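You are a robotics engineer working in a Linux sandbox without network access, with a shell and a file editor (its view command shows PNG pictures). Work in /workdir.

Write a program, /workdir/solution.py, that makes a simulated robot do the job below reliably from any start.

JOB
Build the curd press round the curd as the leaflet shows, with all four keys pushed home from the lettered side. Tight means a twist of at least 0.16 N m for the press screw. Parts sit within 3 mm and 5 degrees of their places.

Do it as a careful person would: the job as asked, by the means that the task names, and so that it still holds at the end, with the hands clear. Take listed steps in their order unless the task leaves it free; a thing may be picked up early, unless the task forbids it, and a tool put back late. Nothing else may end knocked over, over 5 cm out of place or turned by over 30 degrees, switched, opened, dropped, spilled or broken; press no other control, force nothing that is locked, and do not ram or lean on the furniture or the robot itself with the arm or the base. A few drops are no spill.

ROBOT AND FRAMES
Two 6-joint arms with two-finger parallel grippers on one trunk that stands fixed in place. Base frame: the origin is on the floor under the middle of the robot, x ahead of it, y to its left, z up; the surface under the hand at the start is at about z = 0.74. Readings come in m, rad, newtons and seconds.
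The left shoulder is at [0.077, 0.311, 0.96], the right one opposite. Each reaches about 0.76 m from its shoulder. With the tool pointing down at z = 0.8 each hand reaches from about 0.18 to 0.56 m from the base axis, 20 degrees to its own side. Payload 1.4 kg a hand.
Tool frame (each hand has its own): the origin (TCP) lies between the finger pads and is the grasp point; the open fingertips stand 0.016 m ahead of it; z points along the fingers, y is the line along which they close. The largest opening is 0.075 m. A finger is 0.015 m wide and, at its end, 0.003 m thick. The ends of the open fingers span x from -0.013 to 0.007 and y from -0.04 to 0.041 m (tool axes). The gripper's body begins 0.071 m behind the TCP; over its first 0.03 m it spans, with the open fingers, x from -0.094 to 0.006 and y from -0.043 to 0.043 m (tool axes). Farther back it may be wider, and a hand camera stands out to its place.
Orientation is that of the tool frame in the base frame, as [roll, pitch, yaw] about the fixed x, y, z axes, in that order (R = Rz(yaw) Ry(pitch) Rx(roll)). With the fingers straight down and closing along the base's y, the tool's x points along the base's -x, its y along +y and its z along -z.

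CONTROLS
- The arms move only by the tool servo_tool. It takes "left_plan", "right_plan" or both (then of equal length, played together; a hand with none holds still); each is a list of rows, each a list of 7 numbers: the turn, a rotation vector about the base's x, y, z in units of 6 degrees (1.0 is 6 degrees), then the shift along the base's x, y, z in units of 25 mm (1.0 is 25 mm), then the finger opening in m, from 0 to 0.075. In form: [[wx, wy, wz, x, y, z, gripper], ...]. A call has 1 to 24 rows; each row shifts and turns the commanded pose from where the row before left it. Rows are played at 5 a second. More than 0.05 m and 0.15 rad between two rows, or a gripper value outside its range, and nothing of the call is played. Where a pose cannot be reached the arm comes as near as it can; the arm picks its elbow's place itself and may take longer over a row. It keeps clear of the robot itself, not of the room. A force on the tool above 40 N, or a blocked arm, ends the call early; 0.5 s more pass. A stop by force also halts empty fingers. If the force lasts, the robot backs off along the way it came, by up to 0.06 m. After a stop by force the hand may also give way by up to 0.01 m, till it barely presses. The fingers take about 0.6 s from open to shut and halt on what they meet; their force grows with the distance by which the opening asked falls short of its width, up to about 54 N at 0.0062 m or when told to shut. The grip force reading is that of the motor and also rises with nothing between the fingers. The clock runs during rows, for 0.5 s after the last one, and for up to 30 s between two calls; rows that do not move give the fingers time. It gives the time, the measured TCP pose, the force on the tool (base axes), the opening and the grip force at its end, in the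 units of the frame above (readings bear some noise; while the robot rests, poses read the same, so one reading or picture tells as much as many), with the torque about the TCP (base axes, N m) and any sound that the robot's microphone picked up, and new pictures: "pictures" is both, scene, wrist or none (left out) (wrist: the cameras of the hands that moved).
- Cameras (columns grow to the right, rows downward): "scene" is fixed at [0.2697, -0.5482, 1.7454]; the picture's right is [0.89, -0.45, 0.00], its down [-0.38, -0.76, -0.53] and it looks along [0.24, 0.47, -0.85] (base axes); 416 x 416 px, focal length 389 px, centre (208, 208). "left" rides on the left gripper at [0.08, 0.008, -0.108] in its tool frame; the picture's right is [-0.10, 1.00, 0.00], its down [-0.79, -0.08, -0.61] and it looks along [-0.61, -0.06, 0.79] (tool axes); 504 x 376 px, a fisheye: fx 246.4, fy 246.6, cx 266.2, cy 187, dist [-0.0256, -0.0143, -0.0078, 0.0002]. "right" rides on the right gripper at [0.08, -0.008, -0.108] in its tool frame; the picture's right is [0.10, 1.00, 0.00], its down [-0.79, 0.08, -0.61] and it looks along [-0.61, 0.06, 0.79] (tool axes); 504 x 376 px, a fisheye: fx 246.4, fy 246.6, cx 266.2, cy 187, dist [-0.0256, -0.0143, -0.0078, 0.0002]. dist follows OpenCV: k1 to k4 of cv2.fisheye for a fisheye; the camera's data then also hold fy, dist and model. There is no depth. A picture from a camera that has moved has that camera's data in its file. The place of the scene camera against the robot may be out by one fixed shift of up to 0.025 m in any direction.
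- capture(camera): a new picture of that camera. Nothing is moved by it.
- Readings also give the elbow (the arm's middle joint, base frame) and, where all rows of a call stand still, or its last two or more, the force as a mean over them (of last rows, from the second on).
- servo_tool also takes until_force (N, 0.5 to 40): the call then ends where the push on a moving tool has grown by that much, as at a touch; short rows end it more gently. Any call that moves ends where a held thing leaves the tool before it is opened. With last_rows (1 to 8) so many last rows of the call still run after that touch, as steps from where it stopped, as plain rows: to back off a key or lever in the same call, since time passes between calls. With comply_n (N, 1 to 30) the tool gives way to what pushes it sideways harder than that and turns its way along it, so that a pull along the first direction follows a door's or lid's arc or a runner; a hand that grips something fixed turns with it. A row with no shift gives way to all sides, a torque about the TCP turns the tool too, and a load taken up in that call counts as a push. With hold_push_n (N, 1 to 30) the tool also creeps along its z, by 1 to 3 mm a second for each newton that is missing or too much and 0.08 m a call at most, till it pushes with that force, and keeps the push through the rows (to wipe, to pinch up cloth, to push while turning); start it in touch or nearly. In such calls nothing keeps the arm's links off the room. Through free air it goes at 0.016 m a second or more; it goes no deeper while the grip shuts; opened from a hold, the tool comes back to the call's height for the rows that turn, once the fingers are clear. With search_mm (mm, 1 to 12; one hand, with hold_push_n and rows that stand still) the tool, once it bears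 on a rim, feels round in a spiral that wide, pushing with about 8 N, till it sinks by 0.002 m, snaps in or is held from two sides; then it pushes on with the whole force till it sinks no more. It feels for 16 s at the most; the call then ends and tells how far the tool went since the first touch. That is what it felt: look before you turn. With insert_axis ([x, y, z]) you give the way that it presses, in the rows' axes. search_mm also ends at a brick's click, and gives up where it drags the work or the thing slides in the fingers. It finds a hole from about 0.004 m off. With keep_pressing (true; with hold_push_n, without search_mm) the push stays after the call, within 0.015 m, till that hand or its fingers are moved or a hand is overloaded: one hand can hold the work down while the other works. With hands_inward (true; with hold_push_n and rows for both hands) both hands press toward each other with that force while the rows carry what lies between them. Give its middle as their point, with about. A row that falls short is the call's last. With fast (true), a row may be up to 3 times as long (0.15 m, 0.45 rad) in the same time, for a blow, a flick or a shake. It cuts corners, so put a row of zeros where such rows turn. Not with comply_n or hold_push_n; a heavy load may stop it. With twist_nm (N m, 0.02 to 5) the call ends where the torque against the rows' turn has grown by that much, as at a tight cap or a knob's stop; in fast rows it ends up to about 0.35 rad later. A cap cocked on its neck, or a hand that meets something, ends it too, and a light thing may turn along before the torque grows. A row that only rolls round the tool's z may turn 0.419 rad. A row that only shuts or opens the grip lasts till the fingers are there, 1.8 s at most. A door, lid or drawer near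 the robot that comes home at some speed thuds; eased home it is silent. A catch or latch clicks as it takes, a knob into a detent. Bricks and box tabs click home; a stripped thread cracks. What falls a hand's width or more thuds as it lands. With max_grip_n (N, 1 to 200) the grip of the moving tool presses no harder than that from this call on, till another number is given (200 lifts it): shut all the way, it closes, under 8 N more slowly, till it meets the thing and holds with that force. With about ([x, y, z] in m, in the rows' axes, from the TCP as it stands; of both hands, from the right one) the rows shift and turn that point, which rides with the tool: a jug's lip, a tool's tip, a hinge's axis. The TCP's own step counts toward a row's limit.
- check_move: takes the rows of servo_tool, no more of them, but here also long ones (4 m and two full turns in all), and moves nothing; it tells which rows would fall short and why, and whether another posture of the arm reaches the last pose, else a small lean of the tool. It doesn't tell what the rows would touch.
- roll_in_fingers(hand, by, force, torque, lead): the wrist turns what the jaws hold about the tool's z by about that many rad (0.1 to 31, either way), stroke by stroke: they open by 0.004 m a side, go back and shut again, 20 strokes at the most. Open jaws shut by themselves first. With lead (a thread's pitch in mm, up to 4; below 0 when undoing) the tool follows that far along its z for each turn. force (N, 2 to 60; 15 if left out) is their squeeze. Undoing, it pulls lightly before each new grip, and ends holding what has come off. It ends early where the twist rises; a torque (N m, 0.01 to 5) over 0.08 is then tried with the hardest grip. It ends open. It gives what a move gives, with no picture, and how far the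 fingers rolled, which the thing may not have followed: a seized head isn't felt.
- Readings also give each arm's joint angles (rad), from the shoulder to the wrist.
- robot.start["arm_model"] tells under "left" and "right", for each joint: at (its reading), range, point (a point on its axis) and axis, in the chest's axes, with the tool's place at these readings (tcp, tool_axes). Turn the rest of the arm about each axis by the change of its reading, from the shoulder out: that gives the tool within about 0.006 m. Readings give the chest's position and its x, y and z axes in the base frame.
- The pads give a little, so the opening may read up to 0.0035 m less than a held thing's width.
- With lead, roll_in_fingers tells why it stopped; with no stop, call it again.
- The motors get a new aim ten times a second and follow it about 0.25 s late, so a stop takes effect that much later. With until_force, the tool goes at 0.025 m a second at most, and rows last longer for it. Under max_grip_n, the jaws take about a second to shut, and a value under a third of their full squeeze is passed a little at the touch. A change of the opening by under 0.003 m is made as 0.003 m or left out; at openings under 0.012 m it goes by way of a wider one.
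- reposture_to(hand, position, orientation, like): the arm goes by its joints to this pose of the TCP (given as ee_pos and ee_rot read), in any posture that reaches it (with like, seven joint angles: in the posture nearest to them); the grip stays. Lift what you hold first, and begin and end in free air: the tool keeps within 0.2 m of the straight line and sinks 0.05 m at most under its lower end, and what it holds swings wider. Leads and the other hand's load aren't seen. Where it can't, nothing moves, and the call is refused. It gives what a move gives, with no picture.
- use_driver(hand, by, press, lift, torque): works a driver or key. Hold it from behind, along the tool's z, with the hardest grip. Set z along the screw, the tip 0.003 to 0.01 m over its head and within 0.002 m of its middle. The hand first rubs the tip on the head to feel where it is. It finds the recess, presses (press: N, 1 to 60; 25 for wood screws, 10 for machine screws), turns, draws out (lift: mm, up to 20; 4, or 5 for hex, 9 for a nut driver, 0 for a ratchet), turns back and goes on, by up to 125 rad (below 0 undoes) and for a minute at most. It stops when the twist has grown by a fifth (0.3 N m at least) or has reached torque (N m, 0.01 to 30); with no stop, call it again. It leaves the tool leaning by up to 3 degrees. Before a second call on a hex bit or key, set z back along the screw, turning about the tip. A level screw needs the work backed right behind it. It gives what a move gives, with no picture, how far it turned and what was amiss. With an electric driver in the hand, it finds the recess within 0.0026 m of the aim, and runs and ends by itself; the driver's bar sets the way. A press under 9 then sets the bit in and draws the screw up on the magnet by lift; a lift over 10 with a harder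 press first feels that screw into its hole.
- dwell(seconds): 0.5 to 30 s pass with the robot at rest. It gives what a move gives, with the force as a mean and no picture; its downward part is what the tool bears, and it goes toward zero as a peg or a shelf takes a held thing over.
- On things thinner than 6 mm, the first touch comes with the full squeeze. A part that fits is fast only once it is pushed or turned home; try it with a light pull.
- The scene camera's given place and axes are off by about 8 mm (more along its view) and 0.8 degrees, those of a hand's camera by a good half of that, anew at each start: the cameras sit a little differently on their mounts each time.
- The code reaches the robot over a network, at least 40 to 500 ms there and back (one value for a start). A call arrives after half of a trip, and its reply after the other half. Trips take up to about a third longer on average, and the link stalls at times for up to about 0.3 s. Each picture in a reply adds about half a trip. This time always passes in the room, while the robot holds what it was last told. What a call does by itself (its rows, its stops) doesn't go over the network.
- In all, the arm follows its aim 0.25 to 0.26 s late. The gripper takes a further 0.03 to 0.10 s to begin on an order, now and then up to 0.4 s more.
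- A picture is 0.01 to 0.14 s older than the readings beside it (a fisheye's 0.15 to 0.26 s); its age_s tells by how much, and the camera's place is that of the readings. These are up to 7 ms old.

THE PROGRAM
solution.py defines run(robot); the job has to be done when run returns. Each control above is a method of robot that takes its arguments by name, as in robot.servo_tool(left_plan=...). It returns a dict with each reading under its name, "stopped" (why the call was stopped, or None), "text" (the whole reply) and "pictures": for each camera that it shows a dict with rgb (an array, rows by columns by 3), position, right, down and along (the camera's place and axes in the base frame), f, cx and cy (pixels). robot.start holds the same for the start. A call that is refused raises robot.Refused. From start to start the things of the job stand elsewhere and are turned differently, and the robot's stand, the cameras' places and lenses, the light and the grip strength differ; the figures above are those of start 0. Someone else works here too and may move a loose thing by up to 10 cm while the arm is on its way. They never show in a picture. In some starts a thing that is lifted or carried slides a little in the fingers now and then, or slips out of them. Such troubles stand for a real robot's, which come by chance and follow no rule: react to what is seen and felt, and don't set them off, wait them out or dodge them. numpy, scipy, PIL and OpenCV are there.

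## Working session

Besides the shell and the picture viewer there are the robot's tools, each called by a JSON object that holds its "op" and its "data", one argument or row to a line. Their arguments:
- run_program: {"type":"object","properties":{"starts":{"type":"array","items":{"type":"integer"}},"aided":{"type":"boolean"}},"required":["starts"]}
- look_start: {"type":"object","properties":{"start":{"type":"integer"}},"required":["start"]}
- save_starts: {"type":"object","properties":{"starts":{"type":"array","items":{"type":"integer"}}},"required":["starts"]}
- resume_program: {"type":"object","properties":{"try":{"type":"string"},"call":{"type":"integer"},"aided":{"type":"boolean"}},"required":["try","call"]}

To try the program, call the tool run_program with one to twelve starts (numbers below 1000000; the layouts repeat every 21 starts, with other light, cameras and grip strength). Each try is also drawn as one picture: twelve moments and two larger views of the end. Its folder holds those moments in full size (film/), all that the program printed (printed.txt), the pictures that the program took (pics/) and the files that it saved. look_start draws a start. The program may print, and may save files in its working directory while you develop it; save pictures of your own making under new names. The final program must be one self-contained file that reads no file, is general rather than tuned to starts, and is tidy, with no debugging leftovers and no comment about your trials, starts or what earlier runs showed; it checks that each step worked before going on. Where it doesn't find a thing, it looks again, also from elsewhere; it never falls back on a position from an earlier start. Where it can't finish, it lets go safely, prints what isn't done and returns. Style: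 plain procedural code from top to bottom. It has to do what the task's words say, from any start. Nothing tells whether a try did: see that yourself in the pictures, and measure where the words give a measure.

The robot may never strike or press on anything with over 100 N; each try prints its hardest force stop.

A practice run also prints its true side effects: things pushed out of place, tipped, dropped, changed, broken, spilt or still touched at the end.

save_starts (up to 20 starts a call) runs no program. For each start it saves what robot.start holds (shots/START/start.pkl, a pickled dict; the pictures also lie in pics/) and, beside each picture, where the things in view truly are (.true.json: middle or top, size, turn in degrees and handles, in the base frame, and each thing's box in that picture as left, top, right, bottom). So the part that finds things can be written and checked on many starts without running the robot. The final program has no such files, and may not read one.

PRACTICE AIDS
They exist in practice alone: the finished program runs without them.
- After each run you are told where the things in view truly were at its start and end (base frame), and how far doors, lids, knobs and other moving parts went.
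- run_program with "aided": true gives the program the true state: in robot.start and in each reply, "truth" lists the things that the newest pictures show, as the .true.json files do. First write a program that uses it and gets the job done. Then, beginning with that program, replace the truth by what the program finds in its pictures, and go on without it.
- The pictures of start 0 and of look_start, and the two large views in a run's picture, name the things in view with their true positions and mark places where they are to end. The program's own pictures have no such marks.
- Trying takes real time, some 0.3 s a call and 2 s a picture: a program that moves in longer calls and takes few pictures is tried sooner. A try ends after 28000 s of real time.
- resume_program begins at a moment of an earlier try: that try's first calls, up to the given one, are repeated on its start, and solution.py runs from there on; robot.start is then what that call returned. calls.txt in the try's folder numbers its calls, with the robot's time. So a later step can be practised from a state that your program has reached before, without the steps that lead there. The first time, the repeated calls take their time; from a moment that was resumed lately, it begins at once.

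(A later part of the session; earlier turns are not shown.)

View /workdir/runs/033_start94/film.png

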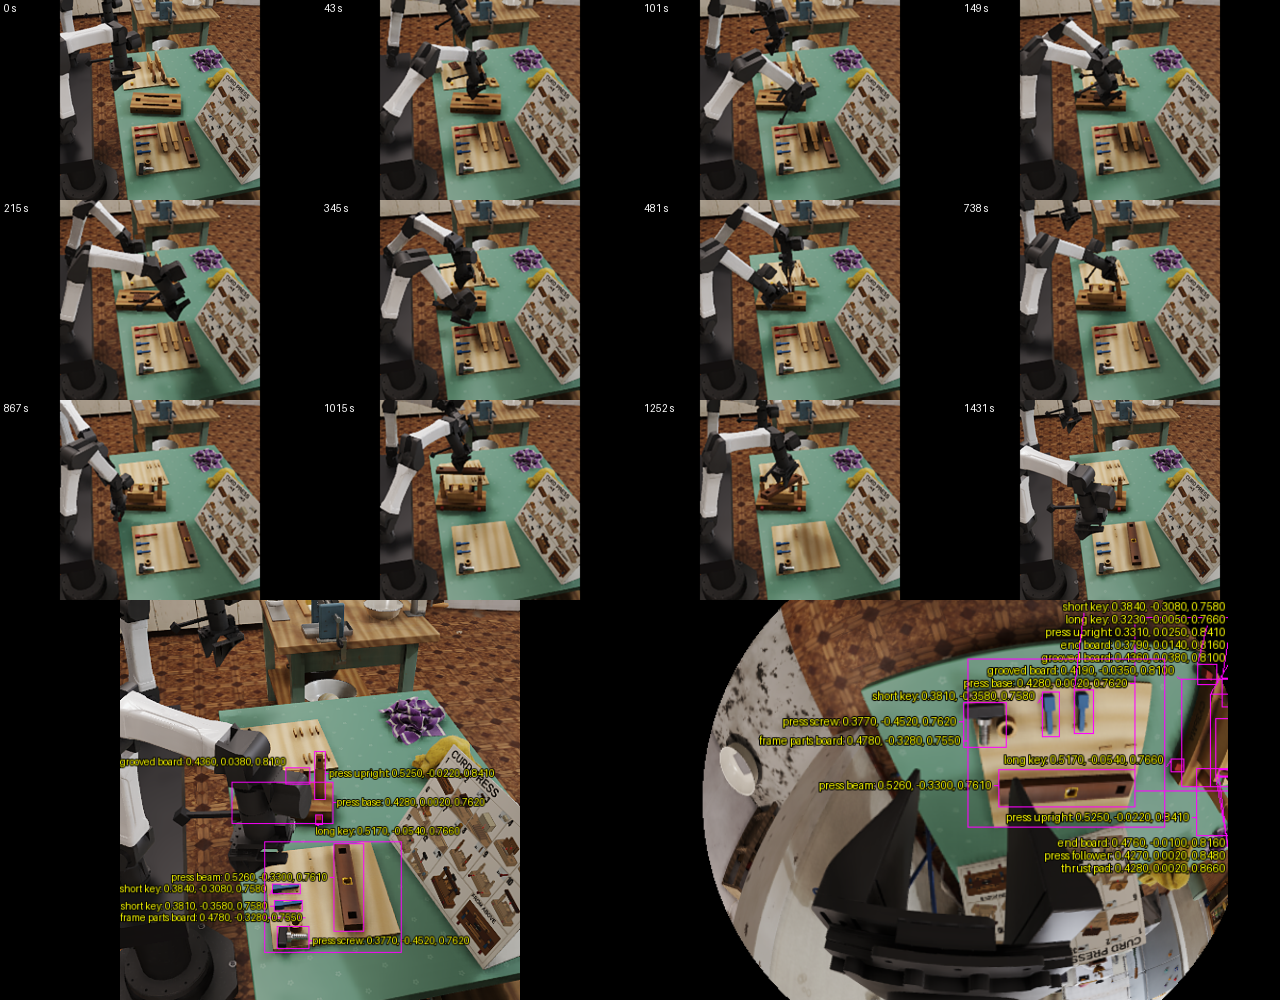

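View /workdir/runs/033_start90/film.png

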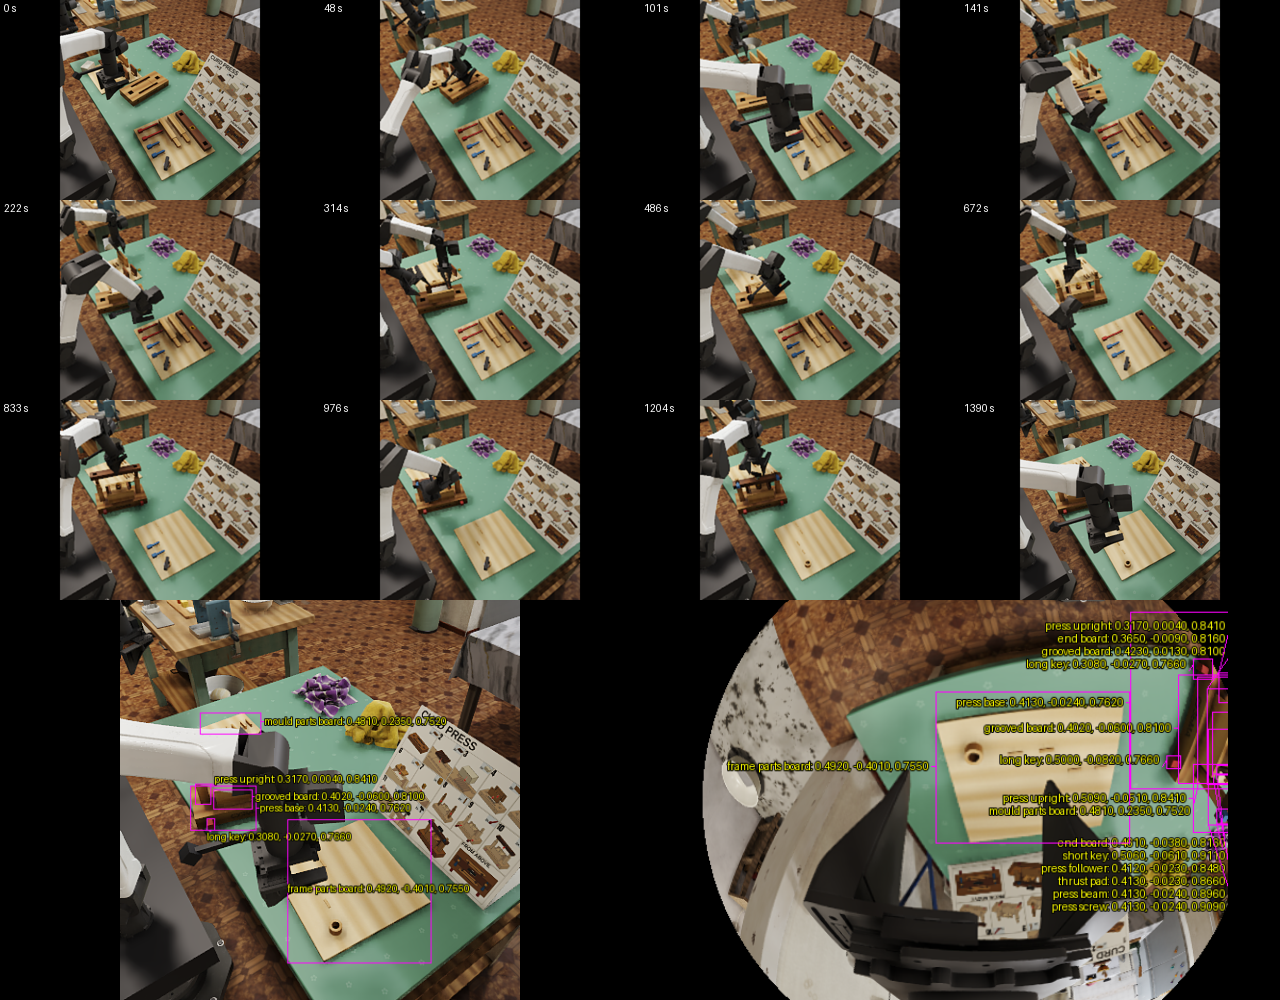

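```bash
cd /workdir && cat dev/pics.py; ls runs/033_start90/pics/*.png | tail -6; awk '$2>940 && $2<1120' runs/033_start94/calls.txt | cut -c1-60 | tr '\n' ';'; cat src/g_find.py
```

```text
"""pics.py RUN cols name... : contact sheet of a try's own pictures -> tmp/a.png"""
import sys,cv2,glob,os,numpy as np
run,cols=sys.argv[1],int(sys.argv[2])
ims=[]
for n in sys.argv[3:]:
    f=glob.glob(f'/workdir/runs/{run}/pics/{int(n):03d}_*.png')[0]
    i=cv2.imread(f); g=float(os.environ.get('G',1)); i=(255*(i/255)**g).astype(np.uint8)
    cv2.putText(i,os.path.basename(f),(5,20),0,.6,(0,255,255),2); ims.append(i)
while len(ims)%cols: ims.append(0*ims[0])
cv2.imwrite('/workdir/tmp/a.png',np.vstack([np.hstack(ims[k:k+cols]) for k in range(0,len(ims),cols)]))
runs/033_start90/pics/839_right.png
runs/033_start90/pics/840_left.png
runs/033_start90/pics/845_right.png
runs/033_start90/pics/846_left.png
runs/033_start90/pics/848_right.png
runs/033_start90/pics/850_right.png
492 940.2 s servo_tool;493 942.1 s servo_tool;494 943.9 s servo_tool;495 945.7 s servo_tool;496 948.1 s servo_tool;497 948.4 s capture;498 949.1 s capture;499 950.7 s servo_tool;500 953.0 s servo_tool;501 953.4 s capture;502 954.1 s capture;503 959.8 s servo_tool;504 963.5 s servo_tool;505 967.2 s servo_tool;506 967.6 s capture;507 968.2 s capture;508 970.5 s servo_tool;509 972.3 s servo_tool;510 974.2 s servo_tool;511 976.1 s servo_tool;512 978.0 s servo_tool;513 980.2 s servo_tool;514 982.1 s servo_tool;515 982.4 s capture;516 983.1 s capture;517 987.6 s servo_tool;518 991.5 s servo_tool;519 991.8 s capture;520 994.0 s servo_tool;521 994.3 s capture;522 996.5 s servo_tool;523 998.2 s servo_tool;524 1000.0 s servo_tool;525 1001.8 s servo_tool;526 1003.6 s servo_tool;527 1004.6 s servo_tool;528 1005.1 s capture;529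 1010.7 s servo_tool;530 1015.2 s servo_tool;531 1015.6 s capture;532 1016.4 s capture;533 1021.6 s servo_tool;534 1026.9 s servo_tool;535 1027.4 s capture;536 1031.7 s servo_tool;537 1032.1 s capture;538 1035.3 s servo_tool;539 1035.7 s capture;540 1038.2 s servo_tool;541 1038.6 s capture;542 1041.2 s servo_tool;543 1041.5 s capture;544 1045.8 s servo_tool;545 1046.2 s capture;546 1049.2 s servo_tool;547 1049.5 s capture;548 1052.2 s servo_tool;549 1052.5 s capture;550 1055.5 s servo_tool;551 1055.8 s capture;552 1059.6 s servo_tool;553 1059.9 s capture;554 1063.6 s servo_tool;555 1063.9 s capture;556 1067.4 s servo_tool;557 1067.7 s capture;558 1070.4 s servo_tool;559 1070.8 s capture;560 1073.3 s servo_tool;561 1073.8 s capture;562 1077.4 s servo_tool;563 1077.8 s capture;564 1081.7 s servo_tool;565 1082.0 s capture;566 1084.6 s servo_tool;567 1084.9 s capture;568 1088.2 s servo_tool;569 1088.6 s capture;570 1092.5 s servo_tool;571 1092.8 s capture;572 1096.5 s servo_tool;573 1096.8 s capture;574 1099.7 s servo_tool;575 1100.0 s capture;576 1103.0 s servo_tool;577 1103.4 s capture;578 1106.1 s servo_tool;579 1106.4 s capture;580 1110.5 s servo_tool;581 1110.8 s capture;582 1114.2 s servo_tool;583 1114.5 s capture;584 1117.0 s servo_tool;585 1117.4 s capture;

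# ---------------------------------------------------------------- finding things

# Each colour in log(red / green), log(green / blue) and log brightness: its mean, its scatter, and how the first two go with the third.
COLOURS = {
    "pale": ((0.15, 0.32, 5.11), (0.045, 0.07, 0.28), (-0.22, -0.35)),
    "oak": ((0.32, 0.56, 4.69), (0.065, 0.11, 0.45), (-0.26, -0.24)),
    "walnut": ((0.45, 0.45, 4.13), (0.11, 0.12, 0.5), (-0.14, -0.09)),
    "white": ((0.05, 0.12, 5.25), (0.04, 0.05, 0.26), (-0.1, -0.26)),
    "red": ((0.82, 0.29, 4.31), (0.16, 0.11, 0.4), (-0.22, -0.18)),
    "blue": ((-0.2, -0.16, 4.62), (0.14, 0.11, 0.4), (-0.06, 0.05)),
    "brass": ((0.3, 1.1, 4.52), (0.09, 0.22, 0.4), (-0.29, -0.42)),
    "black": ((0.09, 0.13, 3.9), (0.07, 0.09, 0.45), (0.0, -0.05)),
    "green": ((-0.21, 0.18, 5.02), (0.07, 0.06, 0.4), (0.15, -0.15))}
PASSES_FOR = {"pale": {"oak": 0.4, "white": 0.8}, "oak": {"pale": 0.5, "walnut": 0.4}, "walnut": {"oak": 0.25, "red": 0.2}, "white": {"pale": 0.1}}


def likeness(rgb, colour):
    """How much pixels look like a colour, from 0 to 1."""
    logs = np.log(np.asarray(rgb, np.float32) + 12)
    a, b, bright = logs[..., 0] - logs[..., 1], logs[..., 1] - logs[..., 2], logs.mean(-1)
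    odds = {}
    for name, (mean, scatter, slope) in COLOURS.items():
        c = bright - mean[2]
        square = ((a - mean[0] - slope[0] * c) / scatter[0]) ** 2 + ((b - mean[1] - slope[1] * c) / scatter[1]) ** 2 + (c / scatter[2]) ** 2
        odds[name] = (1 + square / 12) ** -7.5 / float(np.prod(scatter)) ** 0.5
    return sum(odds[name] * share for name, share in {colour: 1.0, **PASSES_FOR.get(colour, {})}.items()) / sum(odds.values())


def colour_match(view, thing, T):
    """How well the colour of a thing shows on its visible faces."""
    skin = thinned(thing.form.skin, 400)
    if thing in job.trays:
        rim = thing.kind.form.points[thing.kind.form.points[:, 2] > -0.1 * MM]
        inner, outer = (pixels(view, carry(inv(view.pose) @ T, rim * scale)) for scale in (0.95, 1.09))
        both = is_clear(view, inner) & is_clear(view, outer)
        return float(np.mean(likeness(sample(view.rgb, inner), "pale") * likeness(sample(view.rgb, outer), "green") * both) / max(both.mean(), 0.1))
    skin = skin[skin[:, 2] > 46 * MM] if thing.form is SCREW else skin
    for form, place in [(thing.form, T)] + in_the_way(thing, view):
        skin = skin[~hidden_by(form.boxes, carry(inv(place), view.pose[:3, 3]), carry(inv(place) @ T, skin), 0)]
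    uv = pixels(view, carry(inv(view.pose) @ T, skin))
    uv = uv[is_clear(view, uv)]
    return float(likeness(sample(view.rgb, uv), thing.kind.colour).mean()) if len(uv) else 0.0


def silhouette(form, R, level):
    """Points round the outline, seen from above, of what reaches up to level, from the shape's middle; and their outward directions."""
    area = np.zeros((1000, 1000), np.uint8)
    boxes = (corners_of(form.boxes) - middle_of(form)) @ R.T
    for corners in boxes[boxes[..., 2].max(1) - boxes[..., 2].min() >= level * MM]:
        cv2.fillConvexPoly(area, cv2.convexHull(np.round(corners[:, :2] * 2000 + 500).astype(np.int32)), 1)
    ring = max(cv2.findContours(area, cv2.RETR_EXTERNAL, cv2.CHAIN_APPROX_NONE)[0], key=len)[:, 0]
    along = np.roll(ring, -3, 0) - np.roll(ring, 3, 0)
    some = np.linspace(0, len(ring), 36, endpoint=False).astype(int) + len(ring) // 72
    return (ring[some] - 500) / 2000, np.arctan2(along[some, 0], -along[some, 1])


def accounted_for(view):
    """Where a picture shows the room beyond the table, or parts that are already known."""
    covered = np.zeros_like(view.clear)
    green = cv2.morphologyEx((likeness(view.rgb, "green") > 0.7).astype(np.uint8), cv2.MORPH_OPEN, np.ones((5, 5)))
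    patches = [p for p in cv2.findContours(green, cv2.RETR_EXTERNAL, cv2.CHAIN_APPROX_SIMPLE)[0] if cv2.contourArea(p) > 2500]
    if patches:
        table = cv2.fillConvexPoly(covered.copy(), cv2.convexHull(np.vstack(patches)), 1)
        covered = 1 - cv2.dilate(table, np.ones((25, 25)))
    for form, T in [(thing.form, pose_of(thing)) for thing in known_things() if thing not in job.trays] + cleats():
        for box in form.boxes:
            points = carry(inv(view.pose) @ T, np.stack(np.meshgrid(*np.linspace(*box, 3).T), -1).reshape(-1, 3))
            if points[:, 2].min() > 0:
                cv2.fillConvexPoly(covered, cv2.convexHull(np.round(pixels(view, points)).astype(np.int32)), 1)
    return covered


def top_view(view, plane, cell, colour):
    """For a grid of points on a level: how much an edge shows there in each of twelve directions, and how much a colour."""
    uv = pixels(view, carry(inv(view.pose), plane))
    clear = (cv2.erode(is_clear(view, uv).astype(np.uint8), np.ones((3, 3))) > 0) & (sample(view.taken, uv) == 0)
    rgb = sample(cv2.GaussianBlur(view.rgb, (0, 0), max(0.5, 0.3 * cell / MM)), uv).astype(np.float32)
    channels = cv2.transform(rgb, MIX)
    channels /= cv2.GaussianBlur(channels[..., 0], (0, 0), 2.0)[..., None] + 40
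    du, dv = (cv2.Scharr(channels, -1, *order, scale=1 / 32) for order in ((1, 0), (0, 1)))
    cosine, sine = (du * du - dv * dv).sum(-1), (2 * du * dv).sum(-1)
    strength = np.hypot(cosine, sine) + (0.6 * EDGE_FLOOR) ** 2
    edges = [np.maximum(cosine * float(np.cos(2 * a)) + sine * float(np.sin(2 * a)), 0) / strength for a in np.arange(12) * np.pi / 12]
    return [np.where(clear, cv2.blur(edge ** 3, (3, 3)), 0.2) for edge in edges], np.where(clear, likeness(rgb, colour), 0.3)


def guesses(view, kind, R, levels, period, region, count):
    """The places within region where a top view of the picture looks most like a kind of part lying as R."""
    size = norm(kind.form.high - kind.form.low)
    cell = float(np.clip(size / 60, 1.5 * MM, 5 * MM))
    rim = int(size / 2 / cell) + 4
    xs, ys = (np.arange(a - rim * cell, b + rim * cell, cell) for a, b in zip(*region))
    yaws = np.arange(0, period, np.clip(4 * cell / size / DEG, 3, 10)) * DEG
    merit = np.zeros((len(yaws), (len(ys) - 2 * rim) // 2, (len(xs) - 2 * rim) // 2), np.float32)

    def at(image, offset):
        j, i = rim + np.round(offset).astype(int)
        return image[i::2, j::2][:merit.shape[1], :merit.shape[2]]

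    for level in levels:
        plane = np.stack(np.broadcast_arrays(xs[None], ys[:, None], (TABLE + TRAY) / 2 + level * MM), -1)
        edges, colour = top_view(view, plane, cell, kind.colour)
        points, outward = silhouette(kind.form, R, level)
        for total, yaw in zip(merit, yaws):
            for point, a in zip(points @ rz(yaw)[:2, :2].T / cell, outward + yaw):
                step = 2 * np.array([np.cos(a), np.sin(a)])
                total += at(edges[round(a / np.pi * 12) % 12], point) + 0.6 * at(colour, point - step) - 0.4 * at(colour, point + step)
    found = []
    for _ in range(count):
        k, i, j = np.unravel_index(merit.argmax(), merit.shape)
        point = plane[rim + 2 * i, rim + 2 * j]
        sight = point - view.pose[:3, 3]
        point = point + sight / sight[2] * (ground(point[None])[0] - (TABLE + TRAY) / 2) * (size < 0.28)
        found.append((merit[k, i, j] / len(levels), frame(point, rz(yaws[k]) @ R) @ frame(-middle_of(kind.form))))
        merit[np.abs(wrap(yaws - yaws[k], period * DEG)) < 20 * DEG, max(0, i - 2):i + 3, max(0, j - 2):j + 3] = 0
    return found


def ground(points, racks=()):
    """The height of the table, of a tray or of one of the racks under points."""
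    height = np.full(len(points), TABLE)
    for form, T in [(tray.kind.form, tray.local) for tray in job.trays if tray.local is not None] + list(racks):
        local = carry(inv(T), points)[:, :2]
        for low, high in form.boxes:
            height[((local >= low[:2]) & (local <= high[:2])).all(1)] = TRAY + high[2]
    return height


def settled(thing, T):
    """The pose in which a thing comes to rest from T, and how closely that is known."""
    form = thing.form
    if thing in job.trays or form is BASE:
        return frame([*T[:2, 3], TABLE + 45 * MM if form is BASE else TRAY], rz(yaw_of(T))), (0.2, 0.5)
    body = np.vstack([form.points, form.skin])
    centre = -8 * MM * Y if "key" in thing.name else 44 * MM * Z if form is SCREW else middle_of(form)
    racks = cleats() if "board" in thing.name and abs(T[2, 2]) < 0.7 else ()
    T = pad_at_rest(T) if form is PAD else T
    for _ in range(0 if form is PAD else 3):
        points = carry(T, body)
        need = ground(points, racks) - points[:, 2]
        arms = (points - carry(T, centre))[need > need.max() - 20 * MM]
        need = need[need > need.max() - 20 * MM]
        some = slice(None, None, max(1, len(need) // 250))
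        tilt_x, tilt_y, rise = linprog([0, 0, 1], -np.column_stack([arms[:, 1], -arms[:, 0], np.ones(len(arms))])[some], -need[some],
                                       bounds=[(-0.12, 0.12)] * 2 + [(None, None)]).x
        T = shifted(pivot(carry(T, centre), [tilt_x, tilt_y, 0]) @ T, rise * Z)
        if np.hypot(tilt_x, tilt_y) < 0.01:
            break
    heights = ground(np.vstack([carry(T, body) + 3 * MM * way for way in (X, -X, Y, -Y)]), racks)
    return T, (5, 2.5) if np.ptp(heights) > 0 or form is SCREW else (1.5, 0.7) if "key" in thing.name else (0.4, 0.5)


def pad_at_rest(T):
    """The pad is alike at both ends and all round: its top is taken to be up, or toward the robot if it lies. It is too stubby to lean on an edge."""
    R = FLAT if abs(T[2, 2]) > 0.7 else rz(np.arctan2(T[0, 2], -T[1, 2]) % np.pi - np.pi) @ ON_SIDE
    middle = carry(T, middle_of(PAD))
    return frame([*middle[:2], ground(middle + 4.5 * MM * np.array([X, -X, Y, -Y])).max() + 9.3 * MM], R) @ frame(-middle_of(PAD))


def lay(thing, T, yaw_doubt=4, place_doubt=5):
    """Believe that a thing lies at rest about at T."""
    T, (tilt_doubt, height_doubt) = settled(thing, T)
    M = lever(T[:3, 3] - carry(T, middle_of(thing.form)))
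    attach(thing, None, T, M @ spread([tilt_doubt, tilt_doubt, yaw_doubt], [place_doubt, place_doubt, height_doubt]) @ M.T)


def overlaps(thing, T):
    """Whether a thing at T would share its room with another part."""
    others = [(other.form, pose_of(other)) for other in known_things() if other is not thing and other not in job.trays and other.form is not HOLDER]
    return any(inside(carry(inv(V) @ U, thinned(inner.skin, 200)), outer.boxes).mean() > 0.12
               for other in others for (inner, U), (outer, V) in itertools.permutations(((thing.form, T), other)))


def evidence(view, thing, found):
    """How well a fit bears out that the thing is there, from 0 to 1, and how much that counts."""
    whole = SimpleNamespace(**{**vars(view), "clear": np.ones_like(view.clear)})
    points, tangents, weights = outline(whole, thing.form, found.pose)
    if found.length < 25:
        return 0.0, 0.0
    share = found.length / max(found.length, weights @ drawn(view, found.pose, points, tangents)[2])
    sharpness = min(1.0, 0.3 / norm(found.pose[:3, 3] - view.pose[:3, 3]))
    return found.score * min(1.0, 0.4 + colour_match(view, thing, found.pose)) - 0.003 * found.strain, (share * sharpness) ** 2


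def verdict(marks):
    score, weight = np.array(marks).T
    return (score @ weight + 0.03) / (weight.sum() + 0.15)


def best_match(thing, options, views, count, best):
    """Try so many of the options, each a merit, a pose and its view; the mark and the pose of what then is the best match."""
    tried = []
    for _, T, view in sorted(options, key=lambda o: -o[0]):
        if len(tried) >= count or any(norm(gap(T, U)[3:]) < 4 * MM and norm(gap(T, U)[:3]) < 6 * DEG for U in tried):
            continue
        lay(thing, T)
        if overlaps(thing, thing.local) or overhang(carry(T, middle_of(thing.form)[None])) > -15 * MM:
            continue
        tried.append(T)
        found = sighting(view, thing)
        marks = [evidence(view, thing, found)]
        if marks[0][0] < max(0.3, best[0] - 0.1):
            continue
        lay(thing, found.pose, 1.5, 1.5)
        marks += [evidence(other, thing, sighting(other, thing)) for other in views if other is not view]
        if verdict(marks) > best[0] and not overlaps(thing, thing.local):
            best = verdict(marks), thing.local
    return best


def find(thing, views, region, least=0.37, count=6):
    """Search the views for a thing where it last was and within region; if it gets at least that mark, learn its pose."""
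    ways = [] if thing.local is None else [[(0, pose_of(thing), views[0])]]
    parent, local, thing.local, best = thing.parent, thing.local, None, (0.0, None)
    for view in views:
        view.pose = pose_of(view.camera)
        view.taken = accounted_for(view)
    for R, levels, period in thing.kind.rests:
        ways.append([(merit, T, view) for view in views if levels for merit, T in guesses(view, thing.kind, R, levels, period, region, count)])
    for options in ways:
        best = best_match(thing, options, views, 2 * count, best)
    thing.mark = best[0]
    if best[0] < least:
        attach(thing, parent, local, spread(2, 2))
        return False
    lay(thing, best[1], 2, 2)
    for view in views:
        observe(view, thing)
    tell_way_round(thing, views)
    thing.lost, thing.seat = False, None
    return True


def credible(found):
    return found.score > 0.45 and found.length > 30 and found.strain < 40


def observe(view, thing):
    """Learn from a picture where a thing is, if it shows about where it is believed to be."""
    found = sighting(view, thing)
    if credible(found):
        learn(*found.lesson)


def keep_view(arm):
    """The arm's newest picture, with its camera's pose as an unknown of its own, so that it stays of use."""
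    view, here = arm.view, pose_of(arm.camera)
    view.camera = add_node(None, here, np.zeros((6, 6)))
    copy = np.eye(len(job.covariance))
    copy[view.camera.slot] = sensitivity(arm.camera, here[:3, 3])
    job.covariance = copy @ job.covariance @ copy.T
    return view


def add_thing(name, side=0):
    job.things.append(add_node(None, None, np.zeros((6, 6)), name=name, kind=KINDS[name], form=KINDS[name].form, seat=None,
                               lost=True, confirmed=False, side=side, detours=0, balks=0, misses=[], stopovers=[]))
    return job.things[-1]


def find_tray(arm, tray, views):
    """Find a tray by its outline and its racked parts together, and then each of these parts in its rack."""
    racks = [(name, frame(np.array(place) * MM, R)) for name, place, R in RACKS[arm.name]]
    tray.form = laden(tray.kind.form, [(KINDS[name].form, T) for name, T in racks])
    found = any(find(tray, [view], side_region(arm, 0.3, 0.62, 0.15, 0.5)) for view in views)
    for view in views * found:
        get_bearings(view)
        observe(view, tray)
    tray.form = tray.kind.form
    if found:
        parts = [add_thing(name, arm.side) for name, _ in racks]
        for part, (_, T) in zip(parts, racks):
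            attach(part, tray, T, spread([0.6, 0.6, 0.8], [1.2, 1.2, 0.4]))
            part.lost = False
        for part, view in itertools.product(parts, views):
            observe(view, part)
    return found


def table_top(views):
    """The least and the greatest x and y at which the pictures show the table."""
    grid = np.stack(np.meshgrid(np.arange(0.1, 0.8, 0.004), np.arange(-0.8, 0.8, 0.004), TABLE), -1)[:, :, 0]
    places = [pixels(view, carry(inv(pose_of(view.camera)), grid)) for view in views]
    green = sum((likeness(sample(view.rgb, uv), "green") > 0.7) & is_clear(view, uv) for view, uv in zip(views, places))
    bare = cv2.morphologyEx((green > 1).astype(np.uint8), cv2.MORPH_OPEN, np.ones((5, 5))) > 0
    return np.percentile(np.vstack([grid[bare], *(pose_of(tray)[:3, 3] for tray in job.trays)])[:, :2], [0.2, 99.8], axis=0)


def overhang(points):
    """For each set of points, how far it reaches beyond the table's edge."""
    return np.maximum(job.top[0] - points[..., :2], points[..., :2] - job.top[1]).max((-2, -1))


def side_region(arm, near=0.24, far=0.68, inner=0.0, outer=0.6):
    return (near, min(inner * arm.side, outer * arm.side)), (far, max(inner * arm.side, outer * arm.side))


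# Where the keyholes of a part are if it lies as believed (1) or the other way round (-1): on which face, where (mm), and which way the face runs on.
KEYHOLES = {
    "base": [(-side, side * Y, (100 * end, 65 * side, -18.7), X) for end in BOTH for side in BOTH],
    "upright": [(sign, s * face, s * face * half + z * Z, Z) for sign, face in ((1, Y), (-1, X)) for s in BOTH for half, z in ((13, 13), (9, 159.5))]}


def keyhole_signs(view, thing):
    """For each keyhole that a picture could show: its sign, how much it shows there (-1 to 1), and how much that counts."""
    view.pose, T, signs = pose_of(view.camera), pose_of(thing), [(0, 0, 0)]
    eye = carry(inv(T), view.pose[:3, 3])
    for sign, face, place, along in KEYHOLES[thing.name]:
        hole = np.array(place) * MM
        patch = hole + np.array([[(x + a) * along + b * np.cross(face, along) for a in (-2, 0, 2) for b in (-2, 0, 2)] for x in (0, -10, 10)]) * MM
        uv = pixels(view, carry(inv(view.pose) @ T, patch))
        size = 9 * MM * unit(eye - hole) @ face / norm(eye - hole) * view.focal[0]
        hidden = any(hidden_by(form.boxes, carry(inv(U), view.pose[:3, 3]), carry(inv(U) @ T, hole[None]), 4 * MM)[0] for form, U in in_the_way(thing, view))
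        if size > 2.5 and is_clear(view, uv).all() and not hidden:
            light = sample(view.rgb, uv).mean((1, 2)) + 3
            signs.append((sign, np.clip((0.85 - light[0] / light[1:].min()) / 0.15, -1, 1), size - 2))
    return signs


GROOVES = shape([block(1, 1, 37, 38)], lines=[((s * x, 7, 14), (s * x, 7, 60)) for s in BOTH for x in (44.6, 55.4)], skip=[block(2, 2, 36, 39)])


def groove_signs(view, board):
    """Like keyhole_signs, for the edges of the grooves on the face of a side board that a picture shows."""
    view.pose, T = pose_of(view.camera), pose_of(board)
    facing = unit(carry(inv(T), view.pose[:3, 3]) - middle_of(board.form))[1]
    score, length = match(view, GROOVES, T @ frame(R=rz(np.pi * (facing < 0))), in_the_way(board, view))
    return [(np.sign(facing), min(score / 0.2 - 1, 1), length * max(abs(facing) - 0.15, 0) / 3)]


def tell_way_round(thing, views):
    """Turn what is believed of a loose upright or side board if the views show its keyholes or its grooves on other faces."""
    if thing.parent is None and thing.name in ("upright", "side board"):
        signs, angle = (keyhole_signs, 90) if thing.form is UPRIGHT else (groove_signs, 180)
        sign, shows, weight = np.array([row for view in views for row in signs(view, thing)]).T
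        if sign * shows @ weight < -0.4 * max(weight.sum(), 6):
            thing.local = thing.local @ frame(R=rz(angle * DEG))
```

```bash
cd /workdir && cat src/m_job.py; ls runs/033_start94/pics/*.png | sed 's/.*\///' | sed -n '175,235p' | tr '\n' ' '
```

```text
# ---------------------------------------------------------------- the job

HALF_TURNS, QUARTER_TURNS, EIGHTH_TURNS = (rz(np.arange(n) * 2 * np.pi / n) for n in (2, 4, 8))
KEY_TURNS = [ry(k * np.pi / 2) for k in range(4)]


def begin(robot):
    job.robot, job.covariance, job.nodes, job.things, job.built = robot, np.zeros((0, 0)), [], [], []
    job.chance, job.berth, job.in_the_way, job.tight = np.random.default_rng(0), BERTH, None, False
    job.top = np.array([[-1, -1], [1, 1]])
    job.arms = [add_arm(name) for name in HANDS]
    job.trays, job.base = [add_thing(name + " tray") for name in HANDS], add_thing("base")
    take_readings(robot.start)
    for arm in job.arms:
        arm.q_seen = arm.q


def overlook():
    """Take four pictures of the table with each hand; only one hand at a time is over the middle."""
    for arm in job.arms:
        arm.views = [None] * 4
    for order in ((1, 1), (3, 3), (0, 2), (2, 0)):
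        for arm, k in zip(job.arms, order):
            travel(arm, lookouts(arm, 0)[k], WIDE)
            picture = job.robot.capture(camera=arm.name)["pictures"][arm.name]
            if k == 1:
                find_camera(arm, picture)
            take_view(arm, picture)
            arm.views[k] = keep_view(arm)
    return True


def survey_side(arm, tray, names):
    """Find a tray and the loose parts on its side; if the tray does not show, take other pictures for the next try."""
    middle, over, far, near = arm.views
    get_bearings(over)
    observe(over, job.base)
    if not find_tray(arm, tray, [over, middle, far, near]):
        arm.views = [view_from(arm, T) for T in lookouts(arm, 1)]
        return False
    for name in names:
        find(add_thing(name, arm.side), arm.views, side_region(arm, inner=0.03))
    return True


def survey():
    """Find the base, the trays and the parts; a part that is hidden now is searched for when its turn comes."""
    persist("the table cannot be overlooked", overlook)
    if not find(job.base, [arm.views[0] for arm in job.arms], ((0.33, -0.2), (0.66, 0.2)), count=3):
        persist("the base is nowhere to be seen", seek, job.base)
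    for arm, tray, names in zip(job.arms, job.trays, (("curd", "plate", "follower", "pad"), ("beam", "screw"))):
        persist(f"the {tray.name} is nowhere to be seen", survey_side, arm, tray, names)
    job.top = table_top([view for arm in job.arms for view in arm.views])


def find_lettered_side():
    """Look at the long sides of the base, and turn what is known of it so that its -y is the side with the keyholes."""
    base, signs, options = job.base, [(0, 0, 0)], []
    if base.lost:
        seek(base)
    for arm, side in itertools.product(job.arms, BOTH):
        T = pose_of(base)
        holes = carry(T, np.array([[x, 66.5 * side, -18.7] for x in (-100, -90, 90, 100)]) * MM)
        options.append((*best_view(arm, holes, lambda ways: 2.5 - 2.5 * side * ways @ T[:3, 1]), arm))
    for _, T, arm in sorted(options, key=lambda option: option[0]):
        if T is not None:
            travel(arm, T, WIDE)
            if not look(arm, base):
                lose(base, "the base is not where it was")
            signs += keyhole_signs(arm.view, base)
        sign, shows, weight = np.array(signs).T
        total = sign * shows @ weight
        if np.sign(total) * (sign * np.maximum(shows, 0)) @ weight > 2.5 and abs(total) > 0.6 * weight.sum():
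            break
    if abs(total) < max(2.5, 0.4 * weight.sum()):
        raise Trouble("the keyholes of the base do not show")
    base.local = base.local @ frame(R=HALF_TURNS[int(total < 0)])


def base_seats():
    """Places on the bare table between the trays where both arms reach the press, its lettered side to the right with room for the keys."""
    x, y, yaw = np.array(list(itertools.product(range(400, 481, 10), range(-100, 101, 5), (-25, -20, -15, -10, -5)))).T
    cost = np.abs(x - 420) / 40 + np.abs(y) / 100 + np.abs(yaw + 15) / 20
    poses = frame(np.column_stack([x * MM, y * MM, np.full(len(x), TABLE + 45 * MM)]), rz(yaw * DEG))
    rim = carry(poses, BASE.points[BASE.points[:, 2] < -39 * MM][::3])
    cost += np.maximum(overhang(rim) / (20 * MM) - 0.5, 0)
    for solids, wanted in (([(tray.form, tray.local) for tray in job.trays], 12 * MM), (obstacles(job.base, *job.trays), 30 * MM)):
        room = clearance(rim + 5 * MM * Z, 0, solids, floor=0)
        cost += np.where(room > 5 * MM, np.maximum(1 - room / wanted, 0), np.inf)
    lanes = carry(poses, np.array([(x, y, -18.7) for x in (-100, 100) for y in range(-75, -200, -10)]) * MM)
    cost += np.maximum(1 - clearance(lanes, 8 * MM, obstacles(job.base, *job.trays, *parts("long key"), *parts("upright")), floor=0) / (15 * MM), 0)
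    return [seat_for(job.base, None, poses[k, :3, 3] / MM, poses[k, :3, :3], cost=cost[k]) for k in np.argsort(cost)[:3] if np.isfinite(cost[k])]


def set_base():
    """Put the base in its place; done when a look at it there shows that it lies the right way round."""
    find_lettered_side()
    if job.base.seat is not None and sits(job.base, job.base.seat):
        return True
    install(job.base, base_seats())
    return False


def parts(name):
    """The parts of a kind, the nearest first."""
    return sorted((thing for thing in job.things if thing.name == name), key=lambda thing: np.inf if thing.local is None else pose_of(thing)[0, 3])


def seats_for(thing, on, place, turns, *entry, **more):
    return [seat_for(thing, on, place, R, *entry, **more) for R in turns]


def fit_part(thing, *seat, **more):
    install(thing, seats_for(thing, *seat, **more))


def build():
    """The steps of the leaflet."""
    base = job.base
    (plate,), (curd,), (follower,), (pad,), (beam,), (screw,) = map(parts, ("plate", "curd", "follower", "pad", "beam", "screw"))
    side_boards, end_boards, uprights, long_keys, short_keys = map(parts, ("side board", "end board", "upright", "long key", "short key"))
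    persist("the base could not be set out with its lettered side to the right", set_base)
    fit_part(plate, base, (0, 0, -3), HALF_TURNS, -Z, 3, (3, -2.5, 0), (2.8, 4, 0), [(2.6, 2.6, 0)])
    fit_part(curd, base, (0, 0, 8), HALF_TURNS)
    for board, side, R in zip(side_boards, BOTH, HALF_TURNS):
        fit_part(board, base, (0, 37.4 * side, -12), [R], -Z, 12, (4, 3 * side, 0), (3.5, 3, 0), [(0, 3, 0), (3.5, 0, 0)])
    for board, end in zip(end_boards, (1, -1)):
        fit_part(board, base, (50 * end, 0, 0), HALF_TURNS, -Z, 62, (2.5 * end, -1.2, 0), (10, 8, 0), [(2.6, 0, 0)])
    fit_part(follower, base, (0, 0, 48), HALF_TURNS, -Z, 14, (3, -2.5, 0), (3.3, 4.9, 0), [(2.8, 0.9, 0)])
    fit_part(pad, follower, (0, 0, 23), QUARTER_TURNS, -Z, 8, (2.5 * np.sign(follower.local[0, 0]), 0, 0), (9, 0, 0), [(2.8, 0, 0)])
    mortises = [seats_for(uprights[0], base, (100 * end, 0, -32), HALF_TURNS, -Z, 32, (3 * end, 3, 0), (7, 7, 0), [(3, 3, 0)]) for end in (1, -1)]
    uprights[0].stopovers = mortises[1]
    for upright, seats in zip(uprights, mortises):
        install(upright, seats)
    for key, end in zip(sorted(long_keys, key=lambda key: -pose_of(key)[1, 3]), BOTH):
        fit_part(key, base, (100 * end, -65, -18.7), KEY_TURNS, Y, 88, rest=42)
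    fit_part(beam, base, (0, 0, 100.5), HALF_TURNS, -Z, 46)
    for key, upright in zip(short_keys, uprights):
        flip = HALF_TURNS[int(upright.local[0, 0] < 0)].round()
        fit_part(key, upright, flip @ [0, -20, 159.5], [flip @ R for R in KEY_TURNS], flip @ Y, 31, rest=7)
    fit_part(screw, beam, (0, 0, 3), EIGHTH_TURNS, -Z, 19, (2 * np.sign(beam.local[0, 0]), 0, 0), (8, 0, 0), [(2.5, 0, 0)], drop=10)
    for key in long_keys + short_keys:
        recheck(key)
    persist("the screw does not go down", tighten, screw, 1.6 * MM)
    for key in short_keys:
        recheck(key)
    persist("the screw does not become tight", tighten, screw, -np.inf)
    for key in short_keys + long_keys:
        recheck(key)


def stand_clear(arm):
    """Put down what the hand still holds, and draw the arm back to its rest."""
    if arm.held is not None:
        put(arm, plan_move(arm.held, []).seat)
    park(arm)
    return True


def run(robot):
    begin(robot)
    try:
        survey()
        build()
    except SETBACKS as trouble:
        left_over = [thing.name for thing in job.things if thing.name in GRASPS and thing not in (job.base, *job.built)]
        print(f"The press is not finished: {trouble}. Not in place: {', '.join(left_over) or 'nothing'}. The screw is {'' if job.tight else 'not '}tight.")
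    for arm in job.arms:
        try:
            persist(f"The {arm.name} hand is not clear.", stand_clear, arm)
        except Trouble as trouble:
            print(trouble)
498_left.png 506_right.png 507_left.png 510_right.png 511_left.png 514_right.png 515_left.png 523_right.png 524_left.png 526_right.png 529_right.png 535_right.png 538_right.png 539_left.png 541_right.png 542_left.png 549_right.png 550_left.png 553_right.png 554_left.png 559_right.png 560_left.png 568_right.png 569_left.png 572_right.png 574_right.png 581_right.png 585_right.png 586_left.png 589_left.png 591_left.png 593_left.png 595_left.png 597_left.png 599_right.png 601_right.png 603_right.png 605_right.png 607_left.png 609_left.png 611_left.png 614_left.png 616_left.png 618_right.png 620_right.png 622_right.png 624_right.png 626_left.png 628_left.png 630_left.png 632_left.png 634_left.png 636_right.png 638_right.png 640_right.png 642_right.png 644_left.png 647_left.png 649_left.png 651_left.png 653_left.png 
```

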